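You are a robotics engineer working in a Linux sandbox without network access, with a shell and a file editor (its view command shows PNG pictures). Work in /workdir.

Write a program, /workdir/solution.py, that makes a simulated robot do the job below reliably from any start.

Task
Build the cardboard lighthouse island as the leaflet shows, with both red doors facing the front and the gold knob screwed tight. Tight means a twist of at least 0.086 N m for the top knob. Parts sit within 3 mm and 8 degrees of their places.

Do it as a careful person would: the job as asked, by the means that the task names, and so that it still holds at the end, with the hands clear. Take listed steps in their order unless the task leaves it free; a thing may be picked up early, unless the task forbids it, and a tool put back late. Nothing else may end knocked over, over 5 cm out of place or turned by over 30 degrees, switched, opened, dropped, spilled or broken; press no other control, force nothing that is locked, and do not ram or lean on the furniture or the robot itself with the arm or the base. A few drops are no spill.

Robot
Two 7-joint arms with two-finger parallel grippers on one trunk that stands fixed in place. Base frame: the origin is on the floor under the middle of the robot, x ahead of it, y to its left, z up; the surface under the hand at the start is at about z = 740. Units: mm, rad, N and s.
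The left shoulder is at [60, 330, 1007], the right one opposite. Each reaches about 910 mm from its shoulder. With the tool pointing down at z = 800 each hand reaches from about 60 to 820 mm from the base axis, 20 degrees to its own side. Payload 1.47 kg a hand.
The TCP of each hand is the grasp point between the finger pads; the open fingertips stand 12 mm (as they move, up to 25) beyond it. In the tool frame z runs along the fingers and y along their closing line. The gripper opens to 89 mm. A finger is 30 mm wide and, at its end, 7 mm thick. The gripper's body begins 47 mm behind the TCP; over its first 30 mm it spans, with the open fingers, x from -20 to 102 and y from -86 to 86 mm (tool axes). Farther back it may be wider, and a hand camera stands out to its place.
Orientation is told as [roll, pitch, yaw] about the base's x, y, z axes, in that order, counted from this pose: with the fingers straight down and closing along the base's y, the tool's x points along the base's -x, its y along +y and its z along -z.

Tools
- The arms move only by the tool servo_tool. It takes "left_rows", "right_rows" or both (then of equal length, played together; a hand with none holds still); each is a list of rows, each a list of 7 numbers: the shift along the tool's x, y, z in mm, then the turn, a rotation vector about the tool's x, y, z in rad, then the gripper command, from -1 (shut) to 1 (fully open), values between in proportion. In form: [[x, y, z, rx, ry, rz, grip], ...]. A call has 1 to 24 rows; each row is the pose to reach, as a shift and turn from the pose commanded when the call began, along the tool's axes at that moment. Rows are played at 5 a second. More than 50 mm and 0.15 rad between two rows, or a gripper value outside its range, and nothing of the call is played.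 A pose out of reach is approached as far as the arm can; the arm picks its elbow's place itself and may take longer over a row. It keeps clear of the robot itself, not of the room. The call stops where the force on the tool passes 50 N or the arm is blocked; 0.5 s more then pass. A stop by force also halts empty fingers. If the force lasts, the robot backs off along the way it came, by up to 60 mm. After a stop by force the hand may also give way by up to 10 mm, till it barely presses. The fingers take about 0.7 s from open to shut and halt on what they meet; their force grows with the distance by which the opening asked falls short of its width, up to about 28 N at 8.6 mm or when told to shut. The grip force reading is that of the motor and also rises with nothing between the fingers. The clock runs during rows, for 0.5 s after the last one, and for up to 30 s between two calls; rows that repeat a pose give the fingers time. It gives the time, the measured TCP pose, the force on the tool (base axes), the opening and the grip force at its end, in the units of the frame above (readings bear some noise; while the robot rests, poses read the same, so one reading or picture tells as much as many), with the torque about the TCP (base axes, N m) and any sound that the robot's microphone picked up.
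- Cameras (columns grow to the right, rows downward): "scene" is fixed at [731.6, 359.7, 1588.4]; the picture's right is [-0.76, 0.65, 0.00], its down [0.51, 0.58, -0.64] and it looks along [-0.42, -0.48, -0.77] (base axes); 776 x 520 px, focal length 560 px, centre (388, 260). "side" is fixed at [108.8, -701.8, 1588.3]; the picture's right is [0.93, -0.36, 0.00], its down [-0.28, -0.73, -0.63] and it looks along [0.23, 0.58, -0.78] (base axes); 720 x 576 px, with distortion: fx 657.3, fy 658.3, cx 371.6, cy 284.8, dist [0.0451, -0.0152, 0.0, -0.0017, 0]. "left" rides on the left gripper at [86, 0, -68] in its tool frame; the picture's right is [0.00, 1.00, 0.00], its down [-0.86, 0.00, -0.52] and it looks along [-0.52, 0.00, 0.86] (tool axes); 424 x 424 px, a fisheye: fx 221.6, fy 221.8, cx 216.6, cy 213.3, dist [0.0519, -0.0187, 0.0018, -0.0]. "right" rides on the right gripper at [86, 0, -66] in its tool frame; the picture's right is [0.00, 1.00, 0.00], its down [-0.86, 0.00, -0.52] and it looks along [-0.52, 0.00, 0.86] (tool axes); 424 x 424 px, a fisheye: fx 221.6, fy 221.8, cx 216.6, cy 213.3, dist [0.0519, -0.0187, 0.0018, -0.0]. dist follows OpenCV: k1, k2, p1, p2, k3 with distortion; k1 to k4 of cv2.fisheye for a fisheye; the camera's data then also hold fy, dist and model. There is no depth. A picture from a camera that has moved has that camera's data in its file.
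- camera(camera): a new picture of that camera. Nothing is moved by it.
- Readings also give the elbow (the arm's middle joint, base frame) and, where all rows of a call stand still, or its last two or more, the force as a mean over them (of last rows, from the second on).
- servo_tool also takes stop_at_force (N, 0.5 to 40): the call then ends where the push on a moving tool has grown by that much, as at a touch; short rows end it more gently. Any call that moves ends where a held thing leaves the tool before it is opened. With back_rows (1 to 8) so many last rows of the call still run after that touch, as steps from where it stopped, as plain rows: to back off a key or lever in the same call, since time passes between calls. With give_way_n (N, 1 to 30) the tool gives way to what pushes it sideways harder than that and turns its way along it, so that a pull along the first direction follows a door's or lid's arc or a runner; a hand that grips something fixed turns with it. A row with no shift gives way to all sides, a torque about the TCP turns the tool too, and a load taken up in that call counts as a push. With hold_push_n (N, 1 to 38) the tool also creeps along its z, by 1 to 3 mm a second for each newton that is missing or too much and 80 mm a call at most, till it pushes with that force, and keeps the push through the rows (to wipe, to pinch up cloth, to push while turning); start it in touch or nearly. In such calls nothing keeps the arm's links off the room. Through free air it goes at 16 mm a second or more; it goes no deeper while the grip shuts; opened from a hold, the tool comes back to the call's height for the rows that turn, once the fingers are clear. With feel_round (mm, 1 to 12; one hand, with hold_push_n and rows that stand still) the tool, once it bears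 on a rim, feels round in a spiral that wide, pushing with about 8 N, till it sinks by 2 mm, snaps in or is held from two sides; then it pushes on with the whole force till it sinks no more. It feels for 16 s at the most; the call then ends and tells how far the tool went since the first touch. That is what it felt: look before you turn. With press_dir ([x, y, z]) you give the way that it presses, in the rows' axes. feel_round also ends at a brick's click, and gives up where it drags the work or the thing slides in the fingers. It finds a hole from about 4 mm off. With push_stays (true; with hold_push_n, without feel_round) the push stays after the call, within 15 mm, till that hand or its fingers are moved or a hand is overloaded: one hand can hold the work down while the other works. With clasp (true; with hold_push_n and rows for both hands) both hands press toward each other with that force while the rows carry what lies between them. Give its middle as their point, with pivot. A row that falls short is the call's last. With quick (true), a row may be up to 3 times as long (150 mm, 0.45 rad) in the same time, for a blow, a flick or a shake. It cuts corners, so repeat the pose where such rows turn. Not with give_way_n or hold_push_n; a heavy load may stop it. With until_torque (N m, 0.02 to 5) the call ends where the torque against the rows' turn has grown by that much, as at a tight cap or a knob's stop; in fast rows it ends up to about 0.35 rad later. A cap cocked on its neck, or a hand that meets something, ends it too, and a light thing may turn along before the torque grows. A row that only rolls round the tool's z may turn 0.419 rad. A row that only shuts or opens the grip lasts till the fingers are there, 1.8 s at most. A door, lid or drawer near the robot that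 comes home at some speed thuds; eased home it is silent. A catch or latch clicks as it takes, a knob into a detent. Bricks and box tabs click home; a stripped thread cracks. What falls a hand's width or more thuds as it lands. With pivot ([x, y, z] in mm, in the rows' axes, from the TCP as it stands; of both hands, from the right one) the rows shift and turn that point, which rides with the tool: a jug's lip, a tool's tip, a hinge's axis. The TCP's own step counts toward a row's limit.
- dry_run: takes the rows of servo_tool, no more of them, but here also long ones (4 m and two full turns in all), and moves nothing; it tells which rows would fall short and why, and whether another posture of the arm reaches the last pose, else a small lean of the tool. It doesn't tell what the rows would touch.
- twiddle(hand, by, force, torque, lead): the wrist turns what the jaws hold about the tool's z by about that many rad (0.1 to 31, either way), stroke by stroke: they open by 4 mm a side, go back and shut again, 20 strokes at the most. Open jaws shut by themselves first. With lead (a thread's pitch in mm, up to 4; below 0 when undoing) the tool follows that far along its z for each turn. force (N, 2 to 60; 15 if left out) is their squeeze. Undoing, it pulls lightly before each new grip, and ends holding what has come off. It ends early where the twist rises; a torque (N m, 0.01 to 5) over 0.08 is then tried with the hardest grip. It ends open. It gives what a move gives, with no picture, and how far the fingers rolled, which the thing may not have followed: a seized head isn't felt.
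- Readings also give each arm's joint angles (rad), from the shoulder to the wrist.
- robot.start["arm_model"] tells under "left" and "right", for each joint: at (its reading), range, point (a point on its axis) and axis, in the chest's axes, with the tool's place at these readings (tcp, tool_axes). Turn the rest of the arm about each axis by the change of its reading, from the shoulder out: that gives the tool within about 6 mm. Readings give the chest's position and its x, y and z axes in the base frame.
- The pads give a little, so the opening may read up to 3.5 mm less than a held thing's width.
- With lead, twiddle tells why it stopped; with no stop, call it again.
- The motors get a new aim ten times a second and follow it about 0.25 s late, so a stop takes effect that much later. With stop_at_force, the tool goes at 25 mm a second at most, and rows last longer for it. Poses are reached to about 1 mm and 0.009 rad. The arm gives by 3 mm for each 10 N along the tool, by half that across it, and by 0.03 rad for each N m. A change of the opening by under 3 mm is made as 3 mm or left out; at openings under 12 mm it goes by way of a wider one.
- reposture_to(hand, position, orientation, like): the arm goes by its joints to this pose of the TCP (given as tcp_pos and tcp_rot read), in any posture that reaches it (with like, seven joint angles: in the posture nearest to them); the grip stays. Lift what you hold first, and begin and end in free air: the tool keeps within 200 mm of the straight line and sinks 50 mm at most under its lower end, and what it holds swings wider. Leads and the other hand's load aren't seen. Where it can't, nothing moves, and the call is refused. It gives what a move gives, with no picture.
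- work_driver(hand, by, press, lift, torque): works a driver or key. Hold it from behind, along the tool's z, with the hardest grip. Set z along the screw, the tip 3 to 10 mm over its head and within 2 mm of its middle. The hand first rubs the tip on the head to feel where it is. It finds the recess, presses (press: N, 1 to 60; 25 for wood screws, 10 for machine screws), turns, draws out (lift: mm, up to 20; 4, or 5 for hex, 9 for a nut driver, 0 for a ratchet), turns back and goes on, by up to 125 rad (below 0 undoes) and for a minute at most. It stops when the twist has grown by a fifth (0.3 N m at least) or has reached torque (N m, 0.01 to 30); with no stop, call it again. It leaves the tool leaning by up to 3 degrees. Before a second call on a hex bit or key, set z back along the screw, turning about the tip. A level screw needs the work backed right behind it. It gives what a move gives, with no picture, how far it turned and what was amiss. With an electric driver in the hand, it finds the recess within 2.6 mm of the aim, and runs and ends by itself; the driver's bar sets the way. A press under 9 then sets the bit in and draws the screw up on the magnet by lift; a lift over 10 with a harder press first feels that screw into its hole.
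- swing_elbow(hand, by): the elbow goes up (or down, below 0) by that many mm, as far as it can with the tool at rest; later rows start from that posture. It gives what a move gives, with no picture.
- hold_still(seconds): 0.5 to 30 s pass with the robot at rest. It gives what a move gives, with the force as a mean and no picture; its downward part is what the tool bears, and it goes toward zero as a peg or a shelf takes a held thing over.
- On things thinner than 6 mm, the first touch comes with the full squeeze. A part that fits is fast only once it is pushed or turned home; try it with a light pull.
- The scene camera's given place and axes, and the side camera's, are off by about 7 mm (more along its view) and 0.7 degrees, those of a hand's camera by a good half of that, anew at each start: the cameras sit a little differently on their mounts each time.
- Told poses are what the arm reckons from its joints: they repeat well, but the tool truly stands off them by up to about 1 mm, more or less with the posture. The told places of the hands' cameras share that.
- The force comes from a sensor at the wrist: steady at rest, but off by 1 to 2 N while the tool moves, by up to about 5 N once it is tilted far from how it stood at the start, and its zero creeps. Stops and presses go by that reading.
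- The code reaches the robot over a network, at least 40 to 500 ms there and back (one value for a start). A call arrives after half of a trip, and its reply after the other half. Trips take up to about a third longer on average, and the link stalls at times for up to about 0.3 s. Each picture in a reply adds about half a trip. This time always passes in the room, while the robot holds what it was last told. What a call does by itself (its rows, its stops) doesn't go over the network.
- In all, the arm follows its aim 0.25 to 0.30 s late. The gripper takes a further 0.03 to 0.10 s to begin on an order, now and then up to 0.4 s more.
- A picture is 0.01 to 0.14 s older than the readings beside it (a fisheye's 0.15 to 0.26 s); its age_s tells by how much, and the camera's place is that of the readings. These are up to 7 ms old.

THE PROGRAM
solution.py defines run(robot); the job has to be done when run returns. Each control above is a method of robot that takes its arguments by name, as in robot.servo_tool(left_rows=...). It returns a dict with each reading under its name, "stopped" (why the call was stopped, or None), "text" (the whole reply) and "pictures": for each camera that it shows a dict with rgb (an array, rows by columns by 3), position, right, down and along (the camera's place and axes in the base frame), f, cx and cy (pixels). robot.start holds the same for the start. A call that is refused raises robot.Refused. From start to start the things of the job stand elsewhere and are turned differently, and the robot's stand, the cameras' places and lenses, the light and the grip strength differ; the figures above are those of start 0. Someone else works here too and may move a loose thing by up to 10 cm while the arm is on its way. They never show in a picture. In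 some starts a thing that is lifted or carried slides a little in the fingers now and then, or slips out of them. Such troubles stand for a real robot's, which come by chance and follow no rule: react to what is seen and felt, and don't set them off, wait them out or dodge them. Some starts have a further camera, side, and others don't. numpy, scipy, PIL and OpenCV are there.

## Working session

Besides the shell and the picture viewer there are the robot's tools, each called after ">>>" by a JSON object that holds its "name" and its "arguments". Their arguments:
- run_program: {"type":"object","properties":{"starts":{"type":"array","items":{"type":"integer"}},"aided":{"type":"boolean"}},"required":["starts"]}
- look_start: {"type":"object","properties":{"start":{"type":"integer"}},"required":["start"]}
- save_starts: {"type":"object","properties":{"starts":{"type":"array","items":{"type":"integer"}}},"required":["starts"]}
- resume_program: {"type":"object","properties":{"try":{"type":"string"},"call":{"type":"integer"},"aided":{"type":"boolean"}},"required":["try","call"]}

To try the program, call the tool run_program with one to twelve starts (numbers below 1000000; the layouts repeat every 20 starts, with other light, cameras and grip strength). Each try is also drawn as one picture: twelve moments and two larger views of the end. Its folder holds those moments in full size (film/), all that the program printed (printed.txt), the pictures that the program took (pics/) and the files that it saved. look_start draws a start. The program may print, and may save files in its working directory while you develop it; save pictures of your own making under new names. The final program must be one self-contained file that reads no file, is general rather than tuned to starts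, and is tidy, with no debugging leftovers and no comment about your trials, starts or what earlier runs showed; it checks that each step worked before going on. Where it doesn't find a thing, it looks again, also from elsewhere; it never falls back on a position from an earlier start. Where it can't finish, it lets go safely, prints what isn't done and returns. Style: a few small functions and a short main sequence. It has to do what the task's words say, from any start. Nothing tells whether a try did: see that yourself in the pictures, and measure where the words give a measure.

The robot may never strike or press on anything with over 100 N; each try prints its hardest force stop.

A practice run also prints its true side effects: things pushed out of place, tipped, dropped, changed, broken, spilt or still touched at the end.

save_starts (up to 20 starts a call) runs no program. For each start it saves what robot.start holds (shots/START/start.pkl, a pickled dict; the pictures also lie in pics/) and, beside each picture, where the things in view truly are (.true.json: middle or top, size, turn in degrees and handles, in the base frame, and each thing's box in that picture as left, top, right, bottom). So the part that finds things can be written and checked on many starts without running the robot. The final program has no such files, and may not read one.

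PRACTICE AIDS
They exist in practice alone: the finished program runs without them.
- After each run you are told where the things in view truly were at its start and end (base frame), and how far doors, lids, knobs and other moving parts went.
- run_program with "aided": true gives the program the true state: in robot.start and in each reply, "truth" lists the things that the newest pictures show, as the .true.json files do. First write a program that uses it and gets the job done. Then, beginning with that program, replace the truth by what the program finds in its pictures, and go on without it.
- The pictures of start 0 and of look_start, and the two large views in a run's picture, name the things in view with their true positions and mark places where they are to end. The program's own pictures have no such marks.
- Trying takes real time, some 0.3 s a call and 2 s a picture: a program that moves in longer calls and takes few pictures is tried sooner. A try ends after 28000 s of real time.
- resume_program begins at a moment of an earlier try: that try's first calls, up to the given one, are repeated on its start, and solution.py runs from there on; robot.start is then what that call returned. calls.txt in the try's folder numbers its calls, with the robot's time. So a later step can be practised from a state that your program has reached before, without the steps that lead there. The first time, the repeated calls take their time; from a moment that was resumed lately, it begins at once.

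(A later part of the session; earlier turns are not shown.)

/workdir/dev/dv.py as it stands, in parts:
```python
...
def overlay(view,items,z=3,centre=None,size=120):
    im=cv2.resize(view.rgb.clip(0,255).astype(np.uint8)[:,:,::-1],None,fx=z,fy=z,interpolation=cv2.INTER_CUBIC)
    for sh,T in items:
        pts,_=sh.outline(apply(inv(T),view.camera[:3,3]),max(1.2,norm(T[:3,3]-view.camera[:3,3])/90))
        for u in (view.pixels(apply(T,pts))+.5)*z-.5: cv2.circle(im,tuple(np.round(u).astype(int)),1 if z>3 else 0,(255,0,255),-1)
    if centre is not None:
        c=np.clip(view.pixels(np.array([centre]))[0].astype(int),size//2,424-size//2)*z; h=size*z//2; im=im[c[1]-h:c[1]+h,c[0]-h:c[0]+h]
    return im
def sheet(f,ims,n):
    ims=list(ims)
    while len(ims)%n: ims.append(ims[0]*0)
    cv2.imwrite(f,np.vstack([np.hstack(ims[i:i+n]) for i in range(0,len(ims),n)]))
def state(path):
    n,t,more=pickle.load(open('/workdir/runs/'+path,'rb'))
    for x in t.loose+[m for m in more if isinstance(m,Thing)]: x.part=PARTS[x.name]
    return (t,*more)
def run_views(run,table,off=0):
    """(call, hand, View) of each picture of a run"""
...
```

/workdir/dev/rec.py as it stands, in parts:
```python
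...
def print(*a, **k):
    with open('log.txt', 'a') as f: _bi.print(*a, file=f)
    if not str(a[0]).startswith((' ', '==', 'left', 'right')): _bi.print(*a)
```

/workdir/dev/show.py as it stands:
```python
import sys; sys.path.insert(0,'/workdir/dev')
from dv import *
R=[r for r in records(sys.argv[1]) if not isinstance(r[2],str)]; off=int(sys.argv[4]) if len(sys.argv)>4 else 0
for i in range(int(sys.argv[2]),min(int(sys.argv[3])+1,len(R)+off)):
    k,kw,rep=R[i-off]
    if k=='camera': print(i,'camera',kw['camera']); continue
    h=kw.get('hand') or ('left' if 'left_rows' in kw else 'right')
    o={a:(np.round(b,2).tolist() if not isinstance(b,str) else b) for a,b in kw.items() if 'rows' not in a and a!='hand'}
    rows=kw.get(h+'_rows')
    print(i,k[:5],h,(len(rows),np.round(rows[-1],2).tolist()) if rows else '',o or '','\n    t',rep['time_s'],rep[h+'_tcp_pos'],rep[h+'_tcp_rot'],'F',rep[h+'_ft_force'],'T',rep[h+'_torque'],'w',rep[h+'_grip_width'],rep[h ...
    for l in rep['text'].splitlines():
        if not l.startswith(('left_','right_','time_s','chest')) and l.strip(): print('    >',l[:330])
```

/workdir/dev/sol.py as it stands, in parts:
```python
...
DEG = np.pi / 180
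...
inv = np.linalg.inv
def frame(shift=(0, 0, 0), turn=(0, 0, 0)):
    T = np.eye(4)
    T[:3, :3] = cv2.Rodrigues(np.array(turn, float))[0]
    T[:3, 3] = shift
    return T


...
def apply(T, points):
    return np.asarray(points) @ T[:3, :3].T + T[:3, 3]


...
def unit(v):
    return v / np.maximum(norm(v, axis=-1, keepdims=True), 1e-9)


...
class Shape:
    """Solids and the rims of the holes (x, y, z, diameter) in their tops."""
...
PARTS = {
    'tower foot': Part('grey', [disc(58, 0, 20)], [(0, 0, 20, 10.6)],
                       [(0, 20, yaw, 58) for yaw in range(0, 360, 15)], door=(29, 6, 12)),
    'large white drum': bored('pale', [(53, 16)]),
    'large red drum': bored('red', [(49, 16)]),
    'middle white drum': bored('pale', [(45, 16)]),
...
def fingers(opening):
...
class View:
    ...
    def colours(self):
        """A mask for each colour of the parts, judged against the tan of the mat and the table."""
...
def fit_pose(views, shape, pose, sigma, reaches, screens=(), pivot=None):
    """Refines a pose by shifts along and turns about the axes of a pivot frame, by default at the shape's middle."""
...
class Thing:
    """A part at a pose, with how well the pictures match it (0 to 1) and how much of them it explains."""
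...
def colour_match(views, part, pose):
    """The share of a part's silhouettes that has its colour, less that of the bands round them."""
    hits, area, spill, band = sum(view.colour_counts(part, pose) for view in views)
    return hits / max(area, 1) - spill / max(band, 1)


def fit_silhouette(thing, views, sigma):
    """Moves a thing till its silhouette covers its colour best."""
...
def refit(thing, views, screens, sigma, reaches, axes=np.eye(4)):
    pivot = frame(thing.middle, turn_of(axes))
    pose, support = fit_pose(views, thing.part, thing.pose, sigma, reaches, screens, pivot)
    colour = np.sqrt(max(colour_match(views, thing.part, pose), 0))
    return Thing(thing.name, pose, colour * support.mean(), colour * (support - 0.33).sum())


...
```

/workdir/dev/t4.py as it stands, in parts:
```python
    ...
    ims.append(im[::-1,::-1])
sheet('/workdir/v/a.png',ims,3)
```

View /workdir/runs/021_start3/film.png

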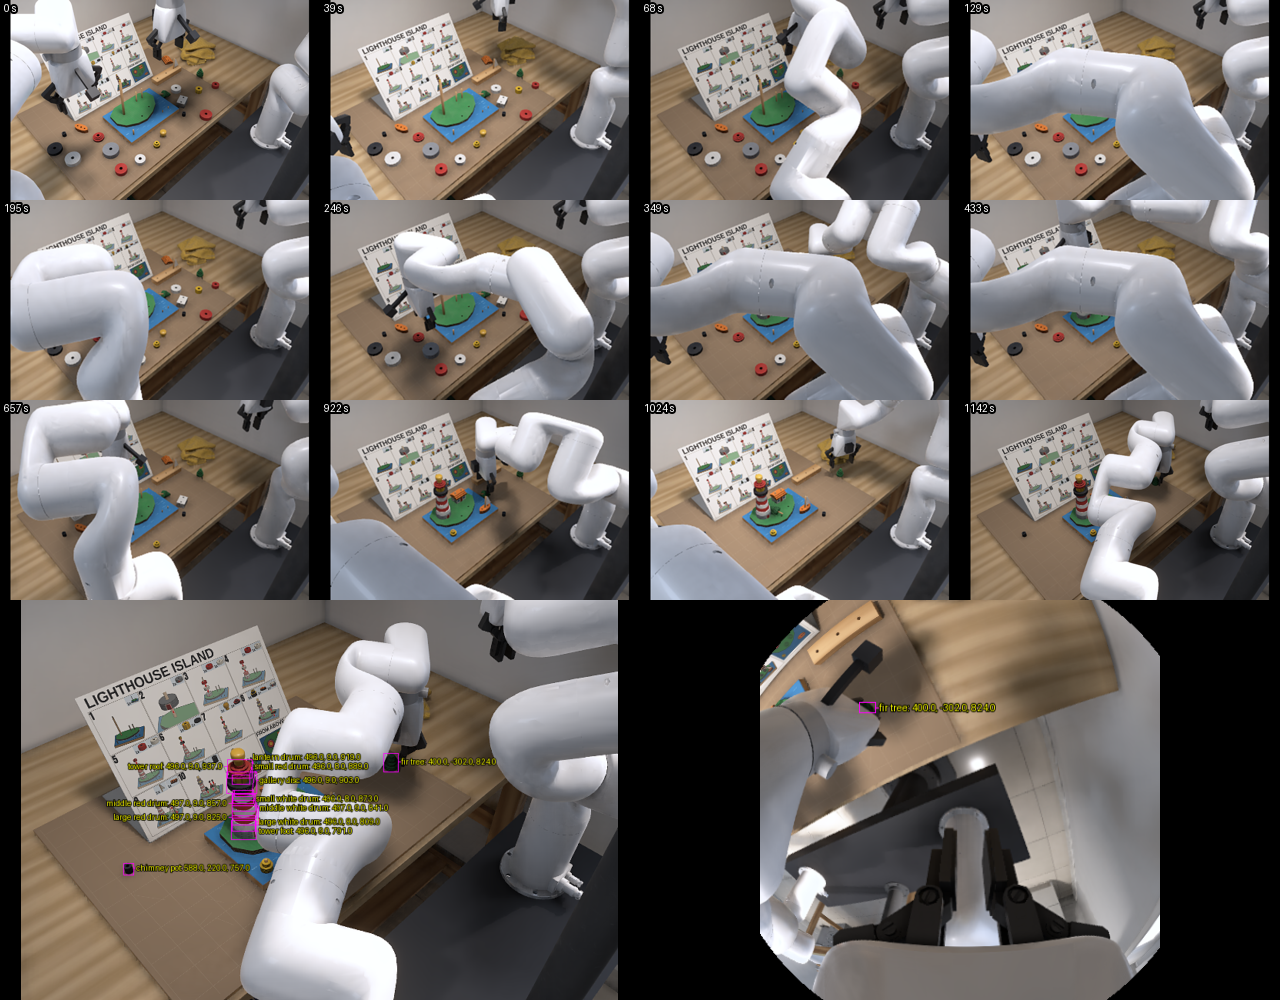

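```bash
cd /workdir/dev; cat > t5.py <<'E'
from dv import *
t,=state('021_start3/state_4.pkl')
V=run_views('021_start3',t,327)
print([(i,h) for i,h,v in V if i>370])
ims=[]
for i,h,v in [x for x in V if x[0]>376][:12]:
    im=v.rgb.clip(0,255).astype(np.uint8)[:,:,::-1].copy(); cv2.putText(im,f'{i} {h}',(5,20),0,.7,(0,255,255),2); ims.append(im)
sheet('/workdir/v/a.png',ims,4)
E
python3 t5.py; python3 show.py 021_start3 436 446 327 | cut -c1-330
```

```text
[(372, 'right'), (374, 'right'), (381, 'right'), (383, 'left'), (391, 'left'), (393, 'left'), (419, 'left'), (421, 'left'), (423, 'left'), (427, 'right'), (429, 'right'), (435, 'right'), (444, 'right'), (446, 'right'), (448, 'right'), (450, 'right'), (452, 'right'), (455, 'right'), (457, 'right'), (464, 'right'), (466, 'left'), (474, 'left')]
436 servo right (3, [6.99, -1.38, 13.65, 0.0, -0.0, 0.0, -0.38])  
    t 1038.5 [439.3, -42.4, 833.6] [-0.012, -0.269, 1.323] F [-2.2, -0.8, 9.4] T [0.05, -0.03, 0.07] w 31.2 10.7
    > right joints allow a turn about the tool's z of: [0.698, -6.283]
437 servo right (2, [2.47, 0.19, 3.65, -0.01, 0.01, 0.0, -0.38])  
    t 1039.5 [440.4, -42.8, 833.3] [-0.009, -0.269, 1.325] F [-3.8, -1.6, 17.5] T [0.14, -0.14, 0.08] w 31.2 10.9
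    > right joints allow a turn about the tool's z of: [0.698, -6.283]
438 servo right (18, [331.85, 58.12, -358.42, -0.19, 0.22, -1.38, -0.38])  
    t 1043.8 [282.1, -431.0, 1088.1] [0.018, -0.018, 2.712] F [0.8, -0.3, -0.3] T [0.01, 0.13, 0.04] w 31.2 10.8
    > right joints allow a turn about the tool's z of: [4.887, -2.967]
439 servo right (13, [170.41, -92.33, 254.35, -0.03, -0.24, -0.28, -0.38])  
    t 1047.1 [470.7, -419.2, 829.6] [0.01, -0.255, 2.994] F [0.5, -0.9, 0.1] T [0.12, 0.08, 0.01] w 31.2 10.5
    > right joints allow a turn about the tool's z of: [2.967, -3.665]
440 servo right (11, [17.91, 0.53, 73.36, 0.0, -0.01, 0.0, -0.38]) {'stop_at_force': 3} 
    t 1050.0 [470.1, -419.7, 783.4] [0.005, -0.262, 2.995] F [0.7, -0.9, 0.0] T [0.12, 0.11, 0.01] w 31.2 10.9
    > right joints allow a turn about the tool's z of: [2.967, -3.665]
    > stopped in row 8 (right hand): the force on the tool changed by as much as was asked; the commanded pose now lies on the row's line, as far along as the tool got
441 servo right (2, [0.0, 0.0, 0.0, 0.0, 0.0, 0.0, -0.06])  
    t 1051.3 [469.9, -420.1, 783.5] [0.005, -0.262, 2.993] F [0.5, -1.8, 0.5] T [0.1, 0.12, 0.0] w 42.4 0.8
    > right joints allow a turn about the tool's z of: [2.967, -3.665]
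442 servo right (4, [-12.95, 0.24, -48.29, 0.0, -0.0, 0.0, -0.06])  
    t 1052.8 [469.3, -420.2, 833.7] [0.005, -0.26, 2.995] F [0.7, -0.8, 0.3] T [0.1, 0.1, 0.0] w 42.4 0.1
    > right joints allow a turn about the tool's z of: [2.967, -3.665]
443 servo right (17, [-4.8, 0.42, 4.26, 0.21, 0.2, 1.56, 1.0])  
    t 1058.0 [464.0, -419.2, 830.8] [-0.002, -0.002, 1.423] F [0.7, -0.3, -0.3] T [0.02, 0.11, 0.04] w 88.4 0.2
    > right joints allow a turn about the tool's z of: [1.396, -4.538]
444 camera right
445 servo right (15, [0.44, 0.4, 0.28, -0.0, 0.0, -1.57, 1.0])  
    t 1062.0 [463.0, -420.1, 830.3] [-0.002, -0.002, 2.993] F [0.5, -0.4, -0.2] T [0.03, 0.09, 0.04] w 88.4 0.0
    > right joints allow a turn about the tool's z of: [2.967, -3.665]
446 camera right
```

View /workdir/v/a.png

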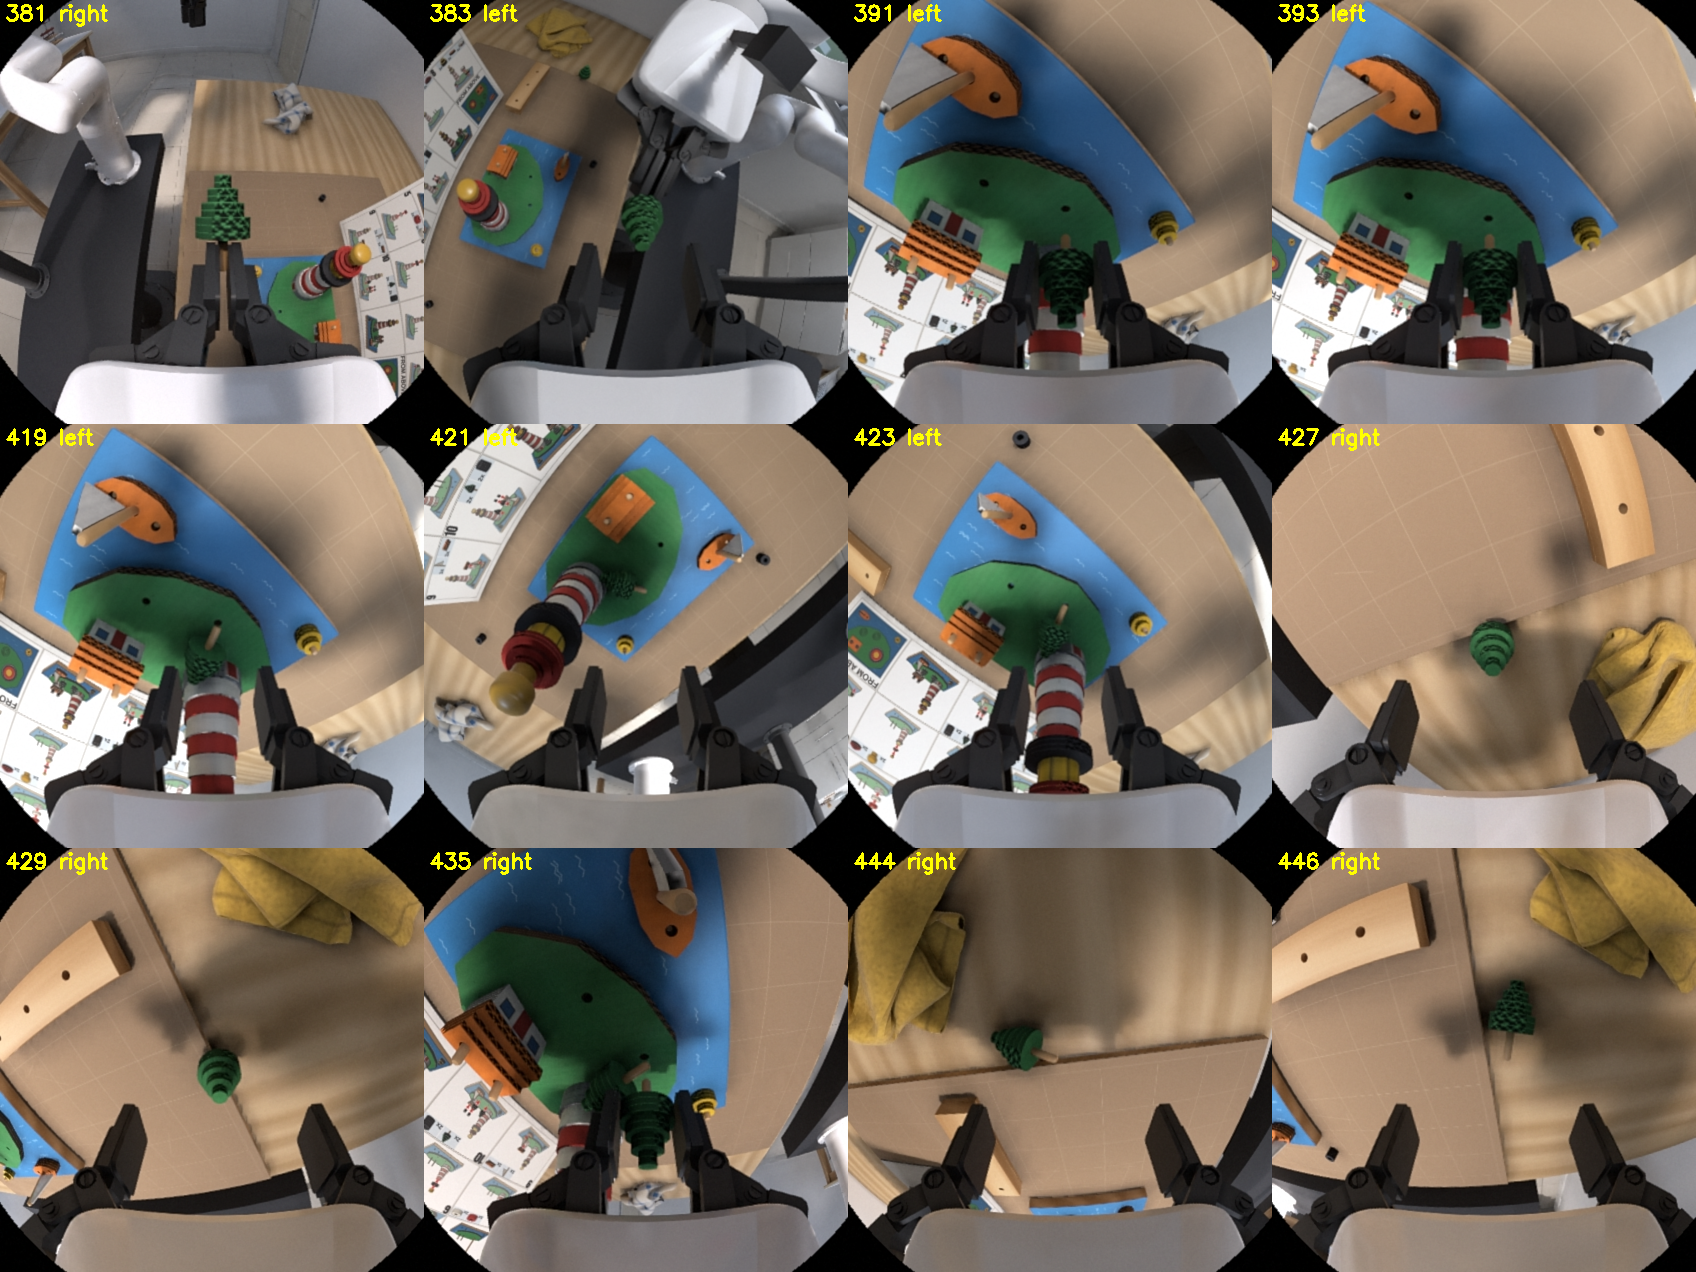

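```bash
cd /workdir/dev; cat > t5.py <<'E'
from dv import *
t,=state('021_start3/state_4.pkl')
V=run_views('021_start3',t,327); Vd={i:v for i,h,v in V}
P=PARTS['fir tree']
def G(shift,z):
    z=unit(np.array(z,float)); return frame(shift,(0,np.arctan2(z[0],z[2]),0))
ims=[]
for a,b,c,g0 in ((381,383,391,G((-5.63,0,21.87),(.87,0,.5))),(464,466,474,G((3.37,0,17),(.97,0,.26)))):
    g,k,h=Vd[a],Vd[b],Vd[c]
    if a==464: 
        best=max((fit_pose([g],P,g.tool@G((3,0,17),(np.sin(q),0,np.cos(q))),[3,1,3,.05,.05,.05],(8,6,4,3,2,1.5)) for q in np.arange(40,100,15)*DEG),key=lambda r:r[1].mean()); g0=inv(g.tool)@best[0]
    p1,s1=fit_pose([g],P,g.tool@g0,[1,1,.5,.005,.01,.01],(4,3,2,1.5,1.5),(),g.tool@frame(apply(g0,P.middle)))
    p2,s2=fit_pose([g,k],P,p1,[4,4,4,.1,.1,.1],(12,8,6,4,3,2,1.5))
    p3,s3=fit_pose([k],P,p1,[4,4,4,.1,.1,.1],(12,8,6,4,3,2,1.5))
    p4,s4=fit_pose([g],P,p1,[4,4,4,.1,.1,.1],(12,8,6,4,3,2,1.5))
    for p,s in ((p1,s1),(p2,s2),(p3,s3),(p4,s4)): print(round(s.mean(),2),apply(inv(g.tool)@p,P.middle),(inv(g.tool)@p)[:3,2],'| taker',apply(inv(k.tool)@p,P.middle),(inv(k.tool)@p)[:3,2])
    g1=G((6.73,0,42.71),(-.26,0,-.97))
    res=[fit_pose([h],P,h.tool@frame((dx,1,dz))@g1,[3,1,3,.1,.1,.1],(8,6,4,3,2,1.5),(),h.tool@frame(apply(g1,P.middle))) for dx in (-8,-4,0,4) for dz in (-4,0,4)]
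    for p,s in sorted(res,key=lambda r:-r[1].mean())[:4]: print('   held',round(s.mean(),2),apply(inv(h.tool)@p,P.middle),(inv(h.tool)@p)[:3,2],'tip',(inv(h.tool)@p)[:3,3])
    ph=max(res,key=lambda r:r[1].mean())[0]
    print('   nominal',apply(g1,P.middle))
    for v,p in ((g,p1),(k,p1),(k,p2),(h,ph)): ims.append(overlay(v,[(P,p)],4,apply(p,(0,0,28)),110))
sheet('/workdir/v/a.png',ims,4)
E
python3 t5.py; python3 show.py 021_start3 382 400 327 | cut -c1-260 | grep -v 'joints allow'
```

```text
0.73 [20.35  0.65 37.22] [ 0.85 -0.    0.53] | taker [-1.41  0.82 71.88] [-0.26 -0.   -0.97]
0.48 [20.3   0.72 37.08] [ 0.84 -0.    0.54] | taker [-1.27  0.81 71.97] [-0.27 -0.01 -0.96]
0.4 [20.02 -0.88 39.45] [0.94 0.   0.33] | taker [-4.1   1.12 71.68] [-0.07  0.1  -0.99]
0.72 [20.2   0.67 37.07] [ 0.84 -0.    0.54] | taker [-1.3   0.83 72.07] [-0.28 -0.01 -0.96]
   held 0.49 [-6.51  0.7  11.95] [-0.27  0.01 -0.96] tip [ 1.81  0.24 41.81]
   held 0.49 [-6.65  0.7  12.03] [-0.27  0.01 -0.96] tip [ 1.6   0.24 41.91]
   held 0.49 [-6.69  0.68 12.08] [-0.27  0.02 -0.96] tip [ 1.59  0.18 41.95]
   held 0.48 [-6.57  0.68 12.01] [-0.27  0.02 -0.96] tip [ 1.79  0.21 41.86]
   nominal [-1.3   0.   12.77]
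0.72 [28.49  1.09 33.69] [ 0.87 -0.    0.49] | taker [-1.37  0.59 72.15] [-0.26 -0.   -0.97]
0.52 [28.54  1.1  33.53] [0.87 0.   0.5 ] | taker [-1.2   0.63 72.15] [-0.26 -0.01 -0.97]
0.4 [27.68 -0.5  35.67] [0.93 0.11 0.34] | taker [-3.82  1.59 72.52] [-0.07 -0.07 -1.  ]
0.74 [28.38  1.11 33.8 ] [ 0.87 -0.    0.5 ] | taker [-1.49  0.54 72.22] [-0.26 -0.   -0.97]
   held 0.51 [-5.32  0.69 11.8 ] [-0.27  0.03 -0.96] tip [ 3.06 -0.31 41.62]
   held 0.51 [-5.34  0.71 11.8 ] [-0.27  0.03 -0.96] tip [ 2.98 -0.28 41.65]
   held 0.5 [-5.41  0.7  11.89] [-0.27  0.03 -0.96] tip [ 3.   -0.3  41.72]
   held 0.5 [-5.49  0.69 11.96] [-0.27  0.03 -0.96] tip [ 2.86 -0.31 41.8 ]
   nominal [-1.3   0.   12.77]
382 servo left (19, [-102.35, 368.24, -27.16, -0.92, 0.17, 1.45, 0.08])  
    t 944.0 [341.2, 53.4, 1116.5] [0.585, 0.66, 2.224] F [0.3, 0.4, -0.2] T [-0.06, 0.04, -0.02] w 48.1 0.1
383 camera left
384 servo left (9, [0.16, 0.54, 60.59, 0.01, -0.02, -0.0, 0.08]) {'stop_at_force': 4} 
    t 947.6 [332.7, 7.7, 1077.1] [0.574, 0.648, 2.217] F [0.1, 0.5, -0.2] T [-0.07, 0.03, 0.0] w 48.1 0.2
385 servo left (2, [-0.0, -0.0, 0.0, -0.0, -0.0, 0.0, -0.38])  
    t 948.9 [332.8, 7.9, 1077.3] [0.574, 0.648, 2.217] F [0.2, 0.4, 0.0] T [-0.04, 0.02, 0.0] w 30.7 9.8
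386 servo right (2, [0.0, 0.0, 0.0, 0.0, 0.0, -0.0, -0.64])  
    t 950.2 [330.1, -42.8, 1068.8] [0.012, 1.042, -1.564] F [1.8, -2.5, -0.2] T [-0.17, 0.02, 0.03] w 15.6 0.1
387 servo right (6, [0.0, 0.0, -70.0, -0.0, -0.0, 0.0, -0.64])  
    t 952.0 [329.9, -103.3, 1104.4] [0.002, 1.047, -1.571] F [0.3, -1.1, 1.7] T [-0.15, 0.05, 0.06] w 16.1 0.0
388 servo right (22, [-168.38, -47.22, -263.61, -0.94, -0.67, 1.72, -0.64])  
    t 957.1 [282.9, -415.7, 1090.8] [-0.044, -0.017, 2.814] F [0.9, -0.5, 0.0] T [0.05, 0.14, 0.04] w 16.1 0.1
389 servo right (2, [2.76, 14.81, -0.04, -0.04, 0.02, 0.09, -0.64])  
    t 958.2 [281.4, -430.2, 1089.6] [-0.002, 0.004, 2.718] F [0.7, -0.2, 0.0] T [0.0, 0.11, 0.04] w 16.1 0.0
390 servo left (20, [-60.36, -180.22, 177.32, 0.16, -1.12, 1.17, -0.38])  
    t 963.0 [436.8, -38.9, 844.0] [0.006, -0.258, 0.791] F [0.0, 0.3, 0.3] T [-0.05, 0.01, -0.01] w 30.4 8.9
391 camera left
392 servo left (4, [4.38, 0.29, -0.72, 0.0, 0.05, 0.04, -0.38])  
    t 964.8 [432.9, -41.7, 842.9] [0.012, -0.21, 0.751] F [0.0, 0.4, 0.3] T [-0.06, -0.01, -0.02] w 30.4 9.4
393 camera left
394 servo left (3, [3.11, -0.65, 14.68, -0.0, -0.0, -0.0, -0.38])  
    t 966.5 [433.5, -42.1, 828.0] [0.012, -0.21, 0.751] F [-0.1, -0.1, 0.2] T [0.01, 0.0, 0.0] w 30.4 9.6
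395 servo left (4, [3.71, 0.02, 16.7, -0.0, -0.0, -0.0, -0.38]) {'stop_at_force': 7} 
    t 967.8 [433.4, -42.1, 821.2] [0.012, -0.21, 0.751] F [-0.5, 0.2, 0.8] T [0.01, 0.0, -0.01] w 30.4 9.1
    > stopped in row 3 (left hand): the force on the tool changed by as much as was asked; the commanded pose now lies on the row's line, as far along as the tool got
396 servo left (6, [0.0, 0.0, 0.0, 0.0, -0.0, -0.0, -0.38]) {'hold_push_n': 7, 'press_dir': [0.21, -0.01, 0.98]} 
    t 969.9 [434.0, -42.8, 821.1] [0.016, -0.211, 0.751] F [-0.3, 0.2, 5.3] T [0.11, 0.0, 0.01] w 30.4 9.2
397 servo left (2, [-0.63, 0.05, -2.93, 0.0, -0.0, 0.0, -0.38])  
    t 971.0 [433.8, -42.6, 821.1] [0.016, -0.211, 0.751] F [1.4, -1.2, 2.3] T [0.02, -0.03, 0.0] w 30.4 8.5
398 servo left (2, [-1.84, -0.13, -3.7, 0.0, 0.0, -0.0, -0.38])  
    t 972.0 [434.5, -41.3, 824.8] [0.019, -0.209, 0.75] F [0.2, 0.0, -0.1] T [0.0, 0.03, 0.0] w 30.4 9.1
399 servo left (3, [3.25, -0.92, 13.51, 0.0, -0.0, -0.0, -0.38]) {'stop_at_force': 7} 
    t 973.2 [434.6, -41.5, 820.5] [0.021, -0.211, 0.75] F [0.2, 0.0, 0.0] T [0.02, 0.02, 0.0] w 30.4 8.7
    > stopped in row 2 (left hand): the force on the tool changed by as much as was asked; the commanded pose now lies on the row's line, as far along as the tool got
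400 servo left (6, [0.0, 0.0, -0.0, 0.0, 0.0, 0.0, -0.38]) {'hold_push_n': 7, 'press_dir': [0.21, -0.02, 0.98]} 
    t 975.1 [435.1, -42.1, 820.3] [0.021, -0.213, 0.752] F [-2.0, 2.5, 6.0] T [0.08, 0.04, 0.01] w 30.4 8.5
```

View /workdir/v/a.png

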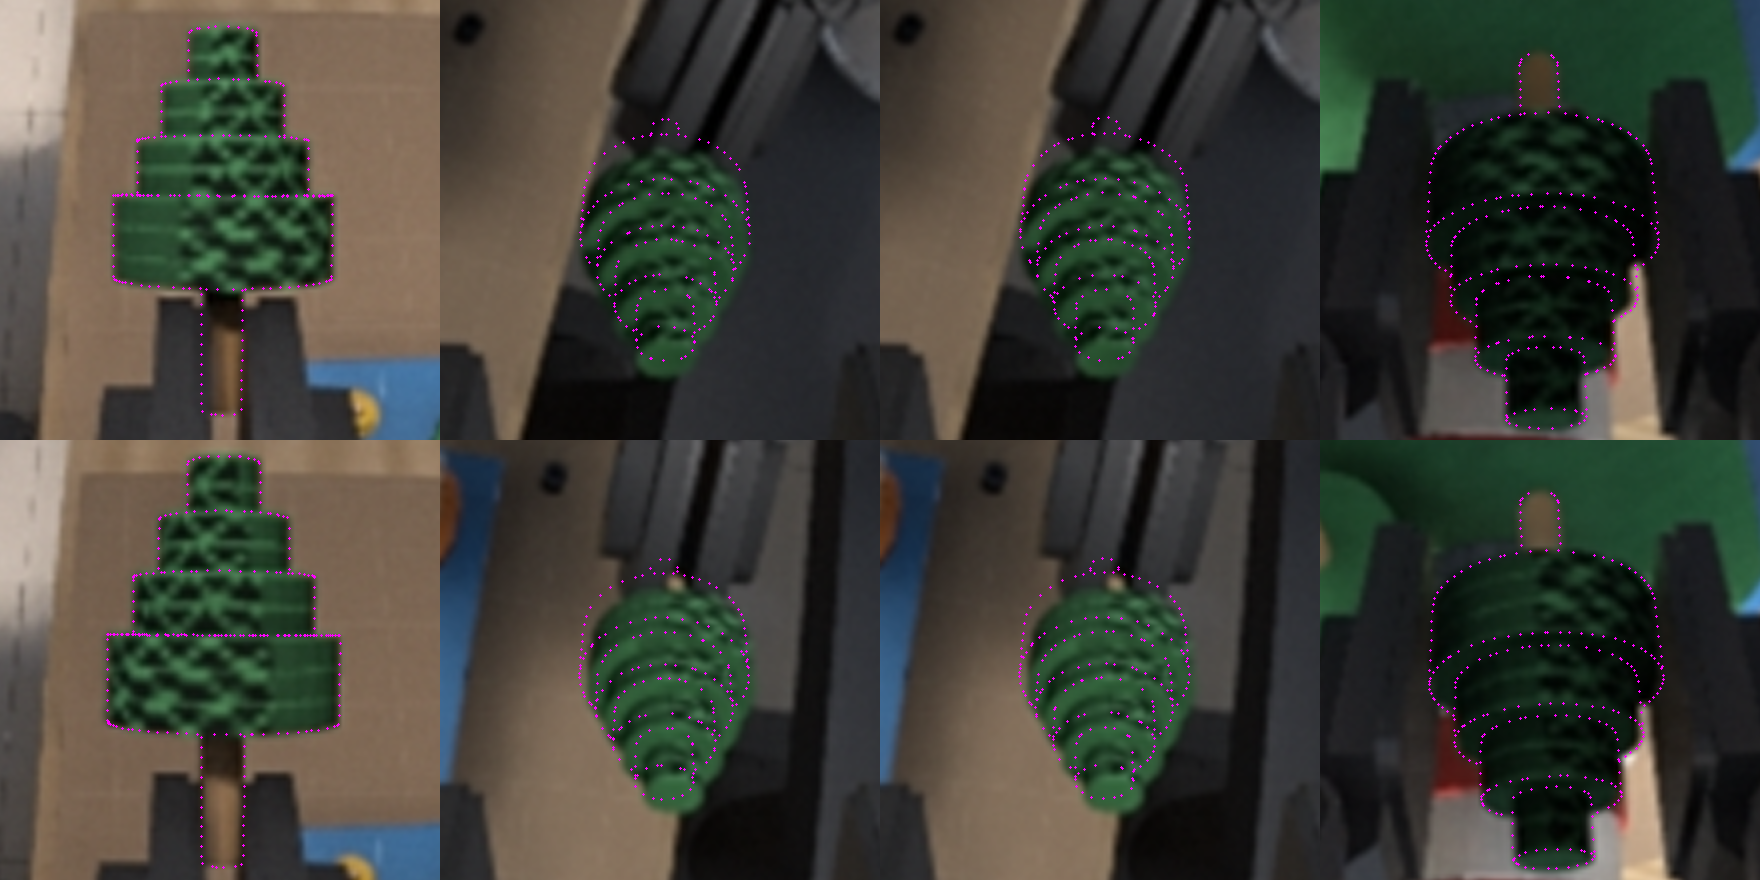

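```bash
cd /workdir/dev; cat > t6.py <<'E'
from dv import *
t,=state('021_start3/state_4.pkl')
V=run_views('021_start3',t,327); Vd={i:v for i,h,v in V}
P=PARTS['fir tree']
def G(shift,z):
    z=unit(np.array(z,float)); return frame(shift,(0,np.arctan2(z[0],z[2]),0))
ims=[]
for a,b,mid in ((381,383,(20.35,.65,37.22)),(464,466,(28.49,1.09,33.69))):
    g,k=Vd[a],Vd[b]
    g0=G((0,0,0),(.86,0,.51)); g0[:3,3]=mid-apply(g0,P.middle)
    th=Thing('fir tree',g.tool@g0); t0=time.time()
    a1=fit_silhouette(th,[k],np.array([4,4,4,.01,.01,.01]))
    a2=refit(a1,[k],[(Shape(fingers(6)),g.tool)],[1,1,1,.02,.02,.02],(3,2,1.5))
    for x in (th,a1,a2): print(round(x.match,2),round(colour_match([k],P,x.pose),2),apply(inv(k.tool),x.middle),(inv(k.tool)@x.pose)[:3,2],'world',x.middle-th.middle,'giver',apply(inv(g.tool),x.middle)-mid,time.time()-t0)
    ims+=[overlay(k,[(P,x.pose)],4,x.middle,110) for x in (a1,a2)]
for h in t.hands: print(h.name,h.bias,h.mount[:3,3],h.told_mount[:3,3])
sheet('/workdir/v/a.png',ims,4)
E
python3 t6.py
```

```text
1.0 0.65 [-1.41  0.82 71.89] [-0.24  0.01 -0.97] world [0. 0. 0.] giver [-0. -0.  0.] 0.12363839149475098
1.0 0.92 [-3.83  0.86 69.76] [-0.24  0.01 -0.97] world [-0.93  3.09 -0.08] giver [ 1.47 -0.93  2.72] 0.124298095703125
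0.54 0.9 [-4.23  0.75 70.66] [-0.22  0.01 -0.97] world [-1.14  2.7  -0.96] giver [ 0.51 -1.14  2.82] 0.12476229667663574
1.0 0.6 [-1.37  0.6  72.15] [-0.27 -0.01 -0.96] world [0. 0. 0.] giver [-0.  0.  0.] 0.12841391563415527
1.0 0.93 [-4.32  2.67 71.19] [-0.28 -0.   -0.96] world [-2.66  2.47 -0.86] giver [ 0.48 -2.68  2.56] 0.12901878356933594
0.63 0.88 [-4.    2.02 71.43] [-0.22  0.   -0.97] world [-1.97  2.16 -0.97] giver [ 0.24 -1.99  2.34] 0.12952375411987305
left [-0.76 -0.28  0.22] [ 87.9    0.1  -70.19] [ 86.42  -0.1  -67.67]
right [ 0.54  0.14 -0.02] [ 90.12  -3.62 -72.27] [ 86.56   0.03 -68.37]
```

View /workdir/v/a.png

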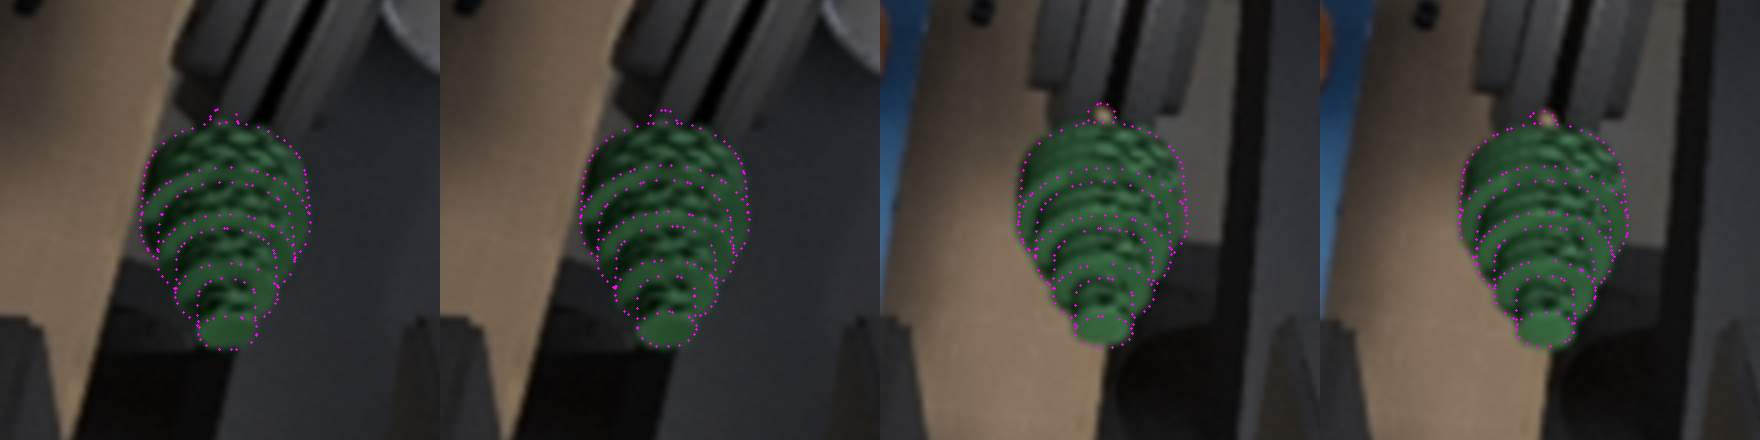

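```bash
cd /workdir/dev; cat > t6.py <<'E'
from dv import *
t,=state('021_start3/state_4.pkl')
V=run_views('021_start3',t,327); Vd={i:v for i,h,v in V}
ims=[]
for i in (419,421,423,435,427,446,383,374):
    v=Vd[i]; im=v.rgb.clip(0,255).astype(np.uint8)[:,:,::-1]
    g=np.log(cv2.GaussianBlur(v.rgb[...,1],(0,0),1.5)+4)
    c=cv2.morphologyEx(g,cv2.MORPH_CLOSE,cv2.getStructuringElement(cv2.MORPH_ELLIPSE,(51,51)))
    g1=np.log(v.rgb[...,1]+4); tex=cv2.GaussianBlur(abs(g1-cv2.GaussianBlur(g1,(0,0),1.5)),(0,0),2.5)
    m=v.colours['green']
    ims+=[im,np.dstack([m*90,m*((c-g)>.2)*255,m*(tex>.03)*255]).astype(np.uint8)]
sheet('/workdir/v/a.png',ims,4)
E
python3 t6.py
```

```text
(no output)
```

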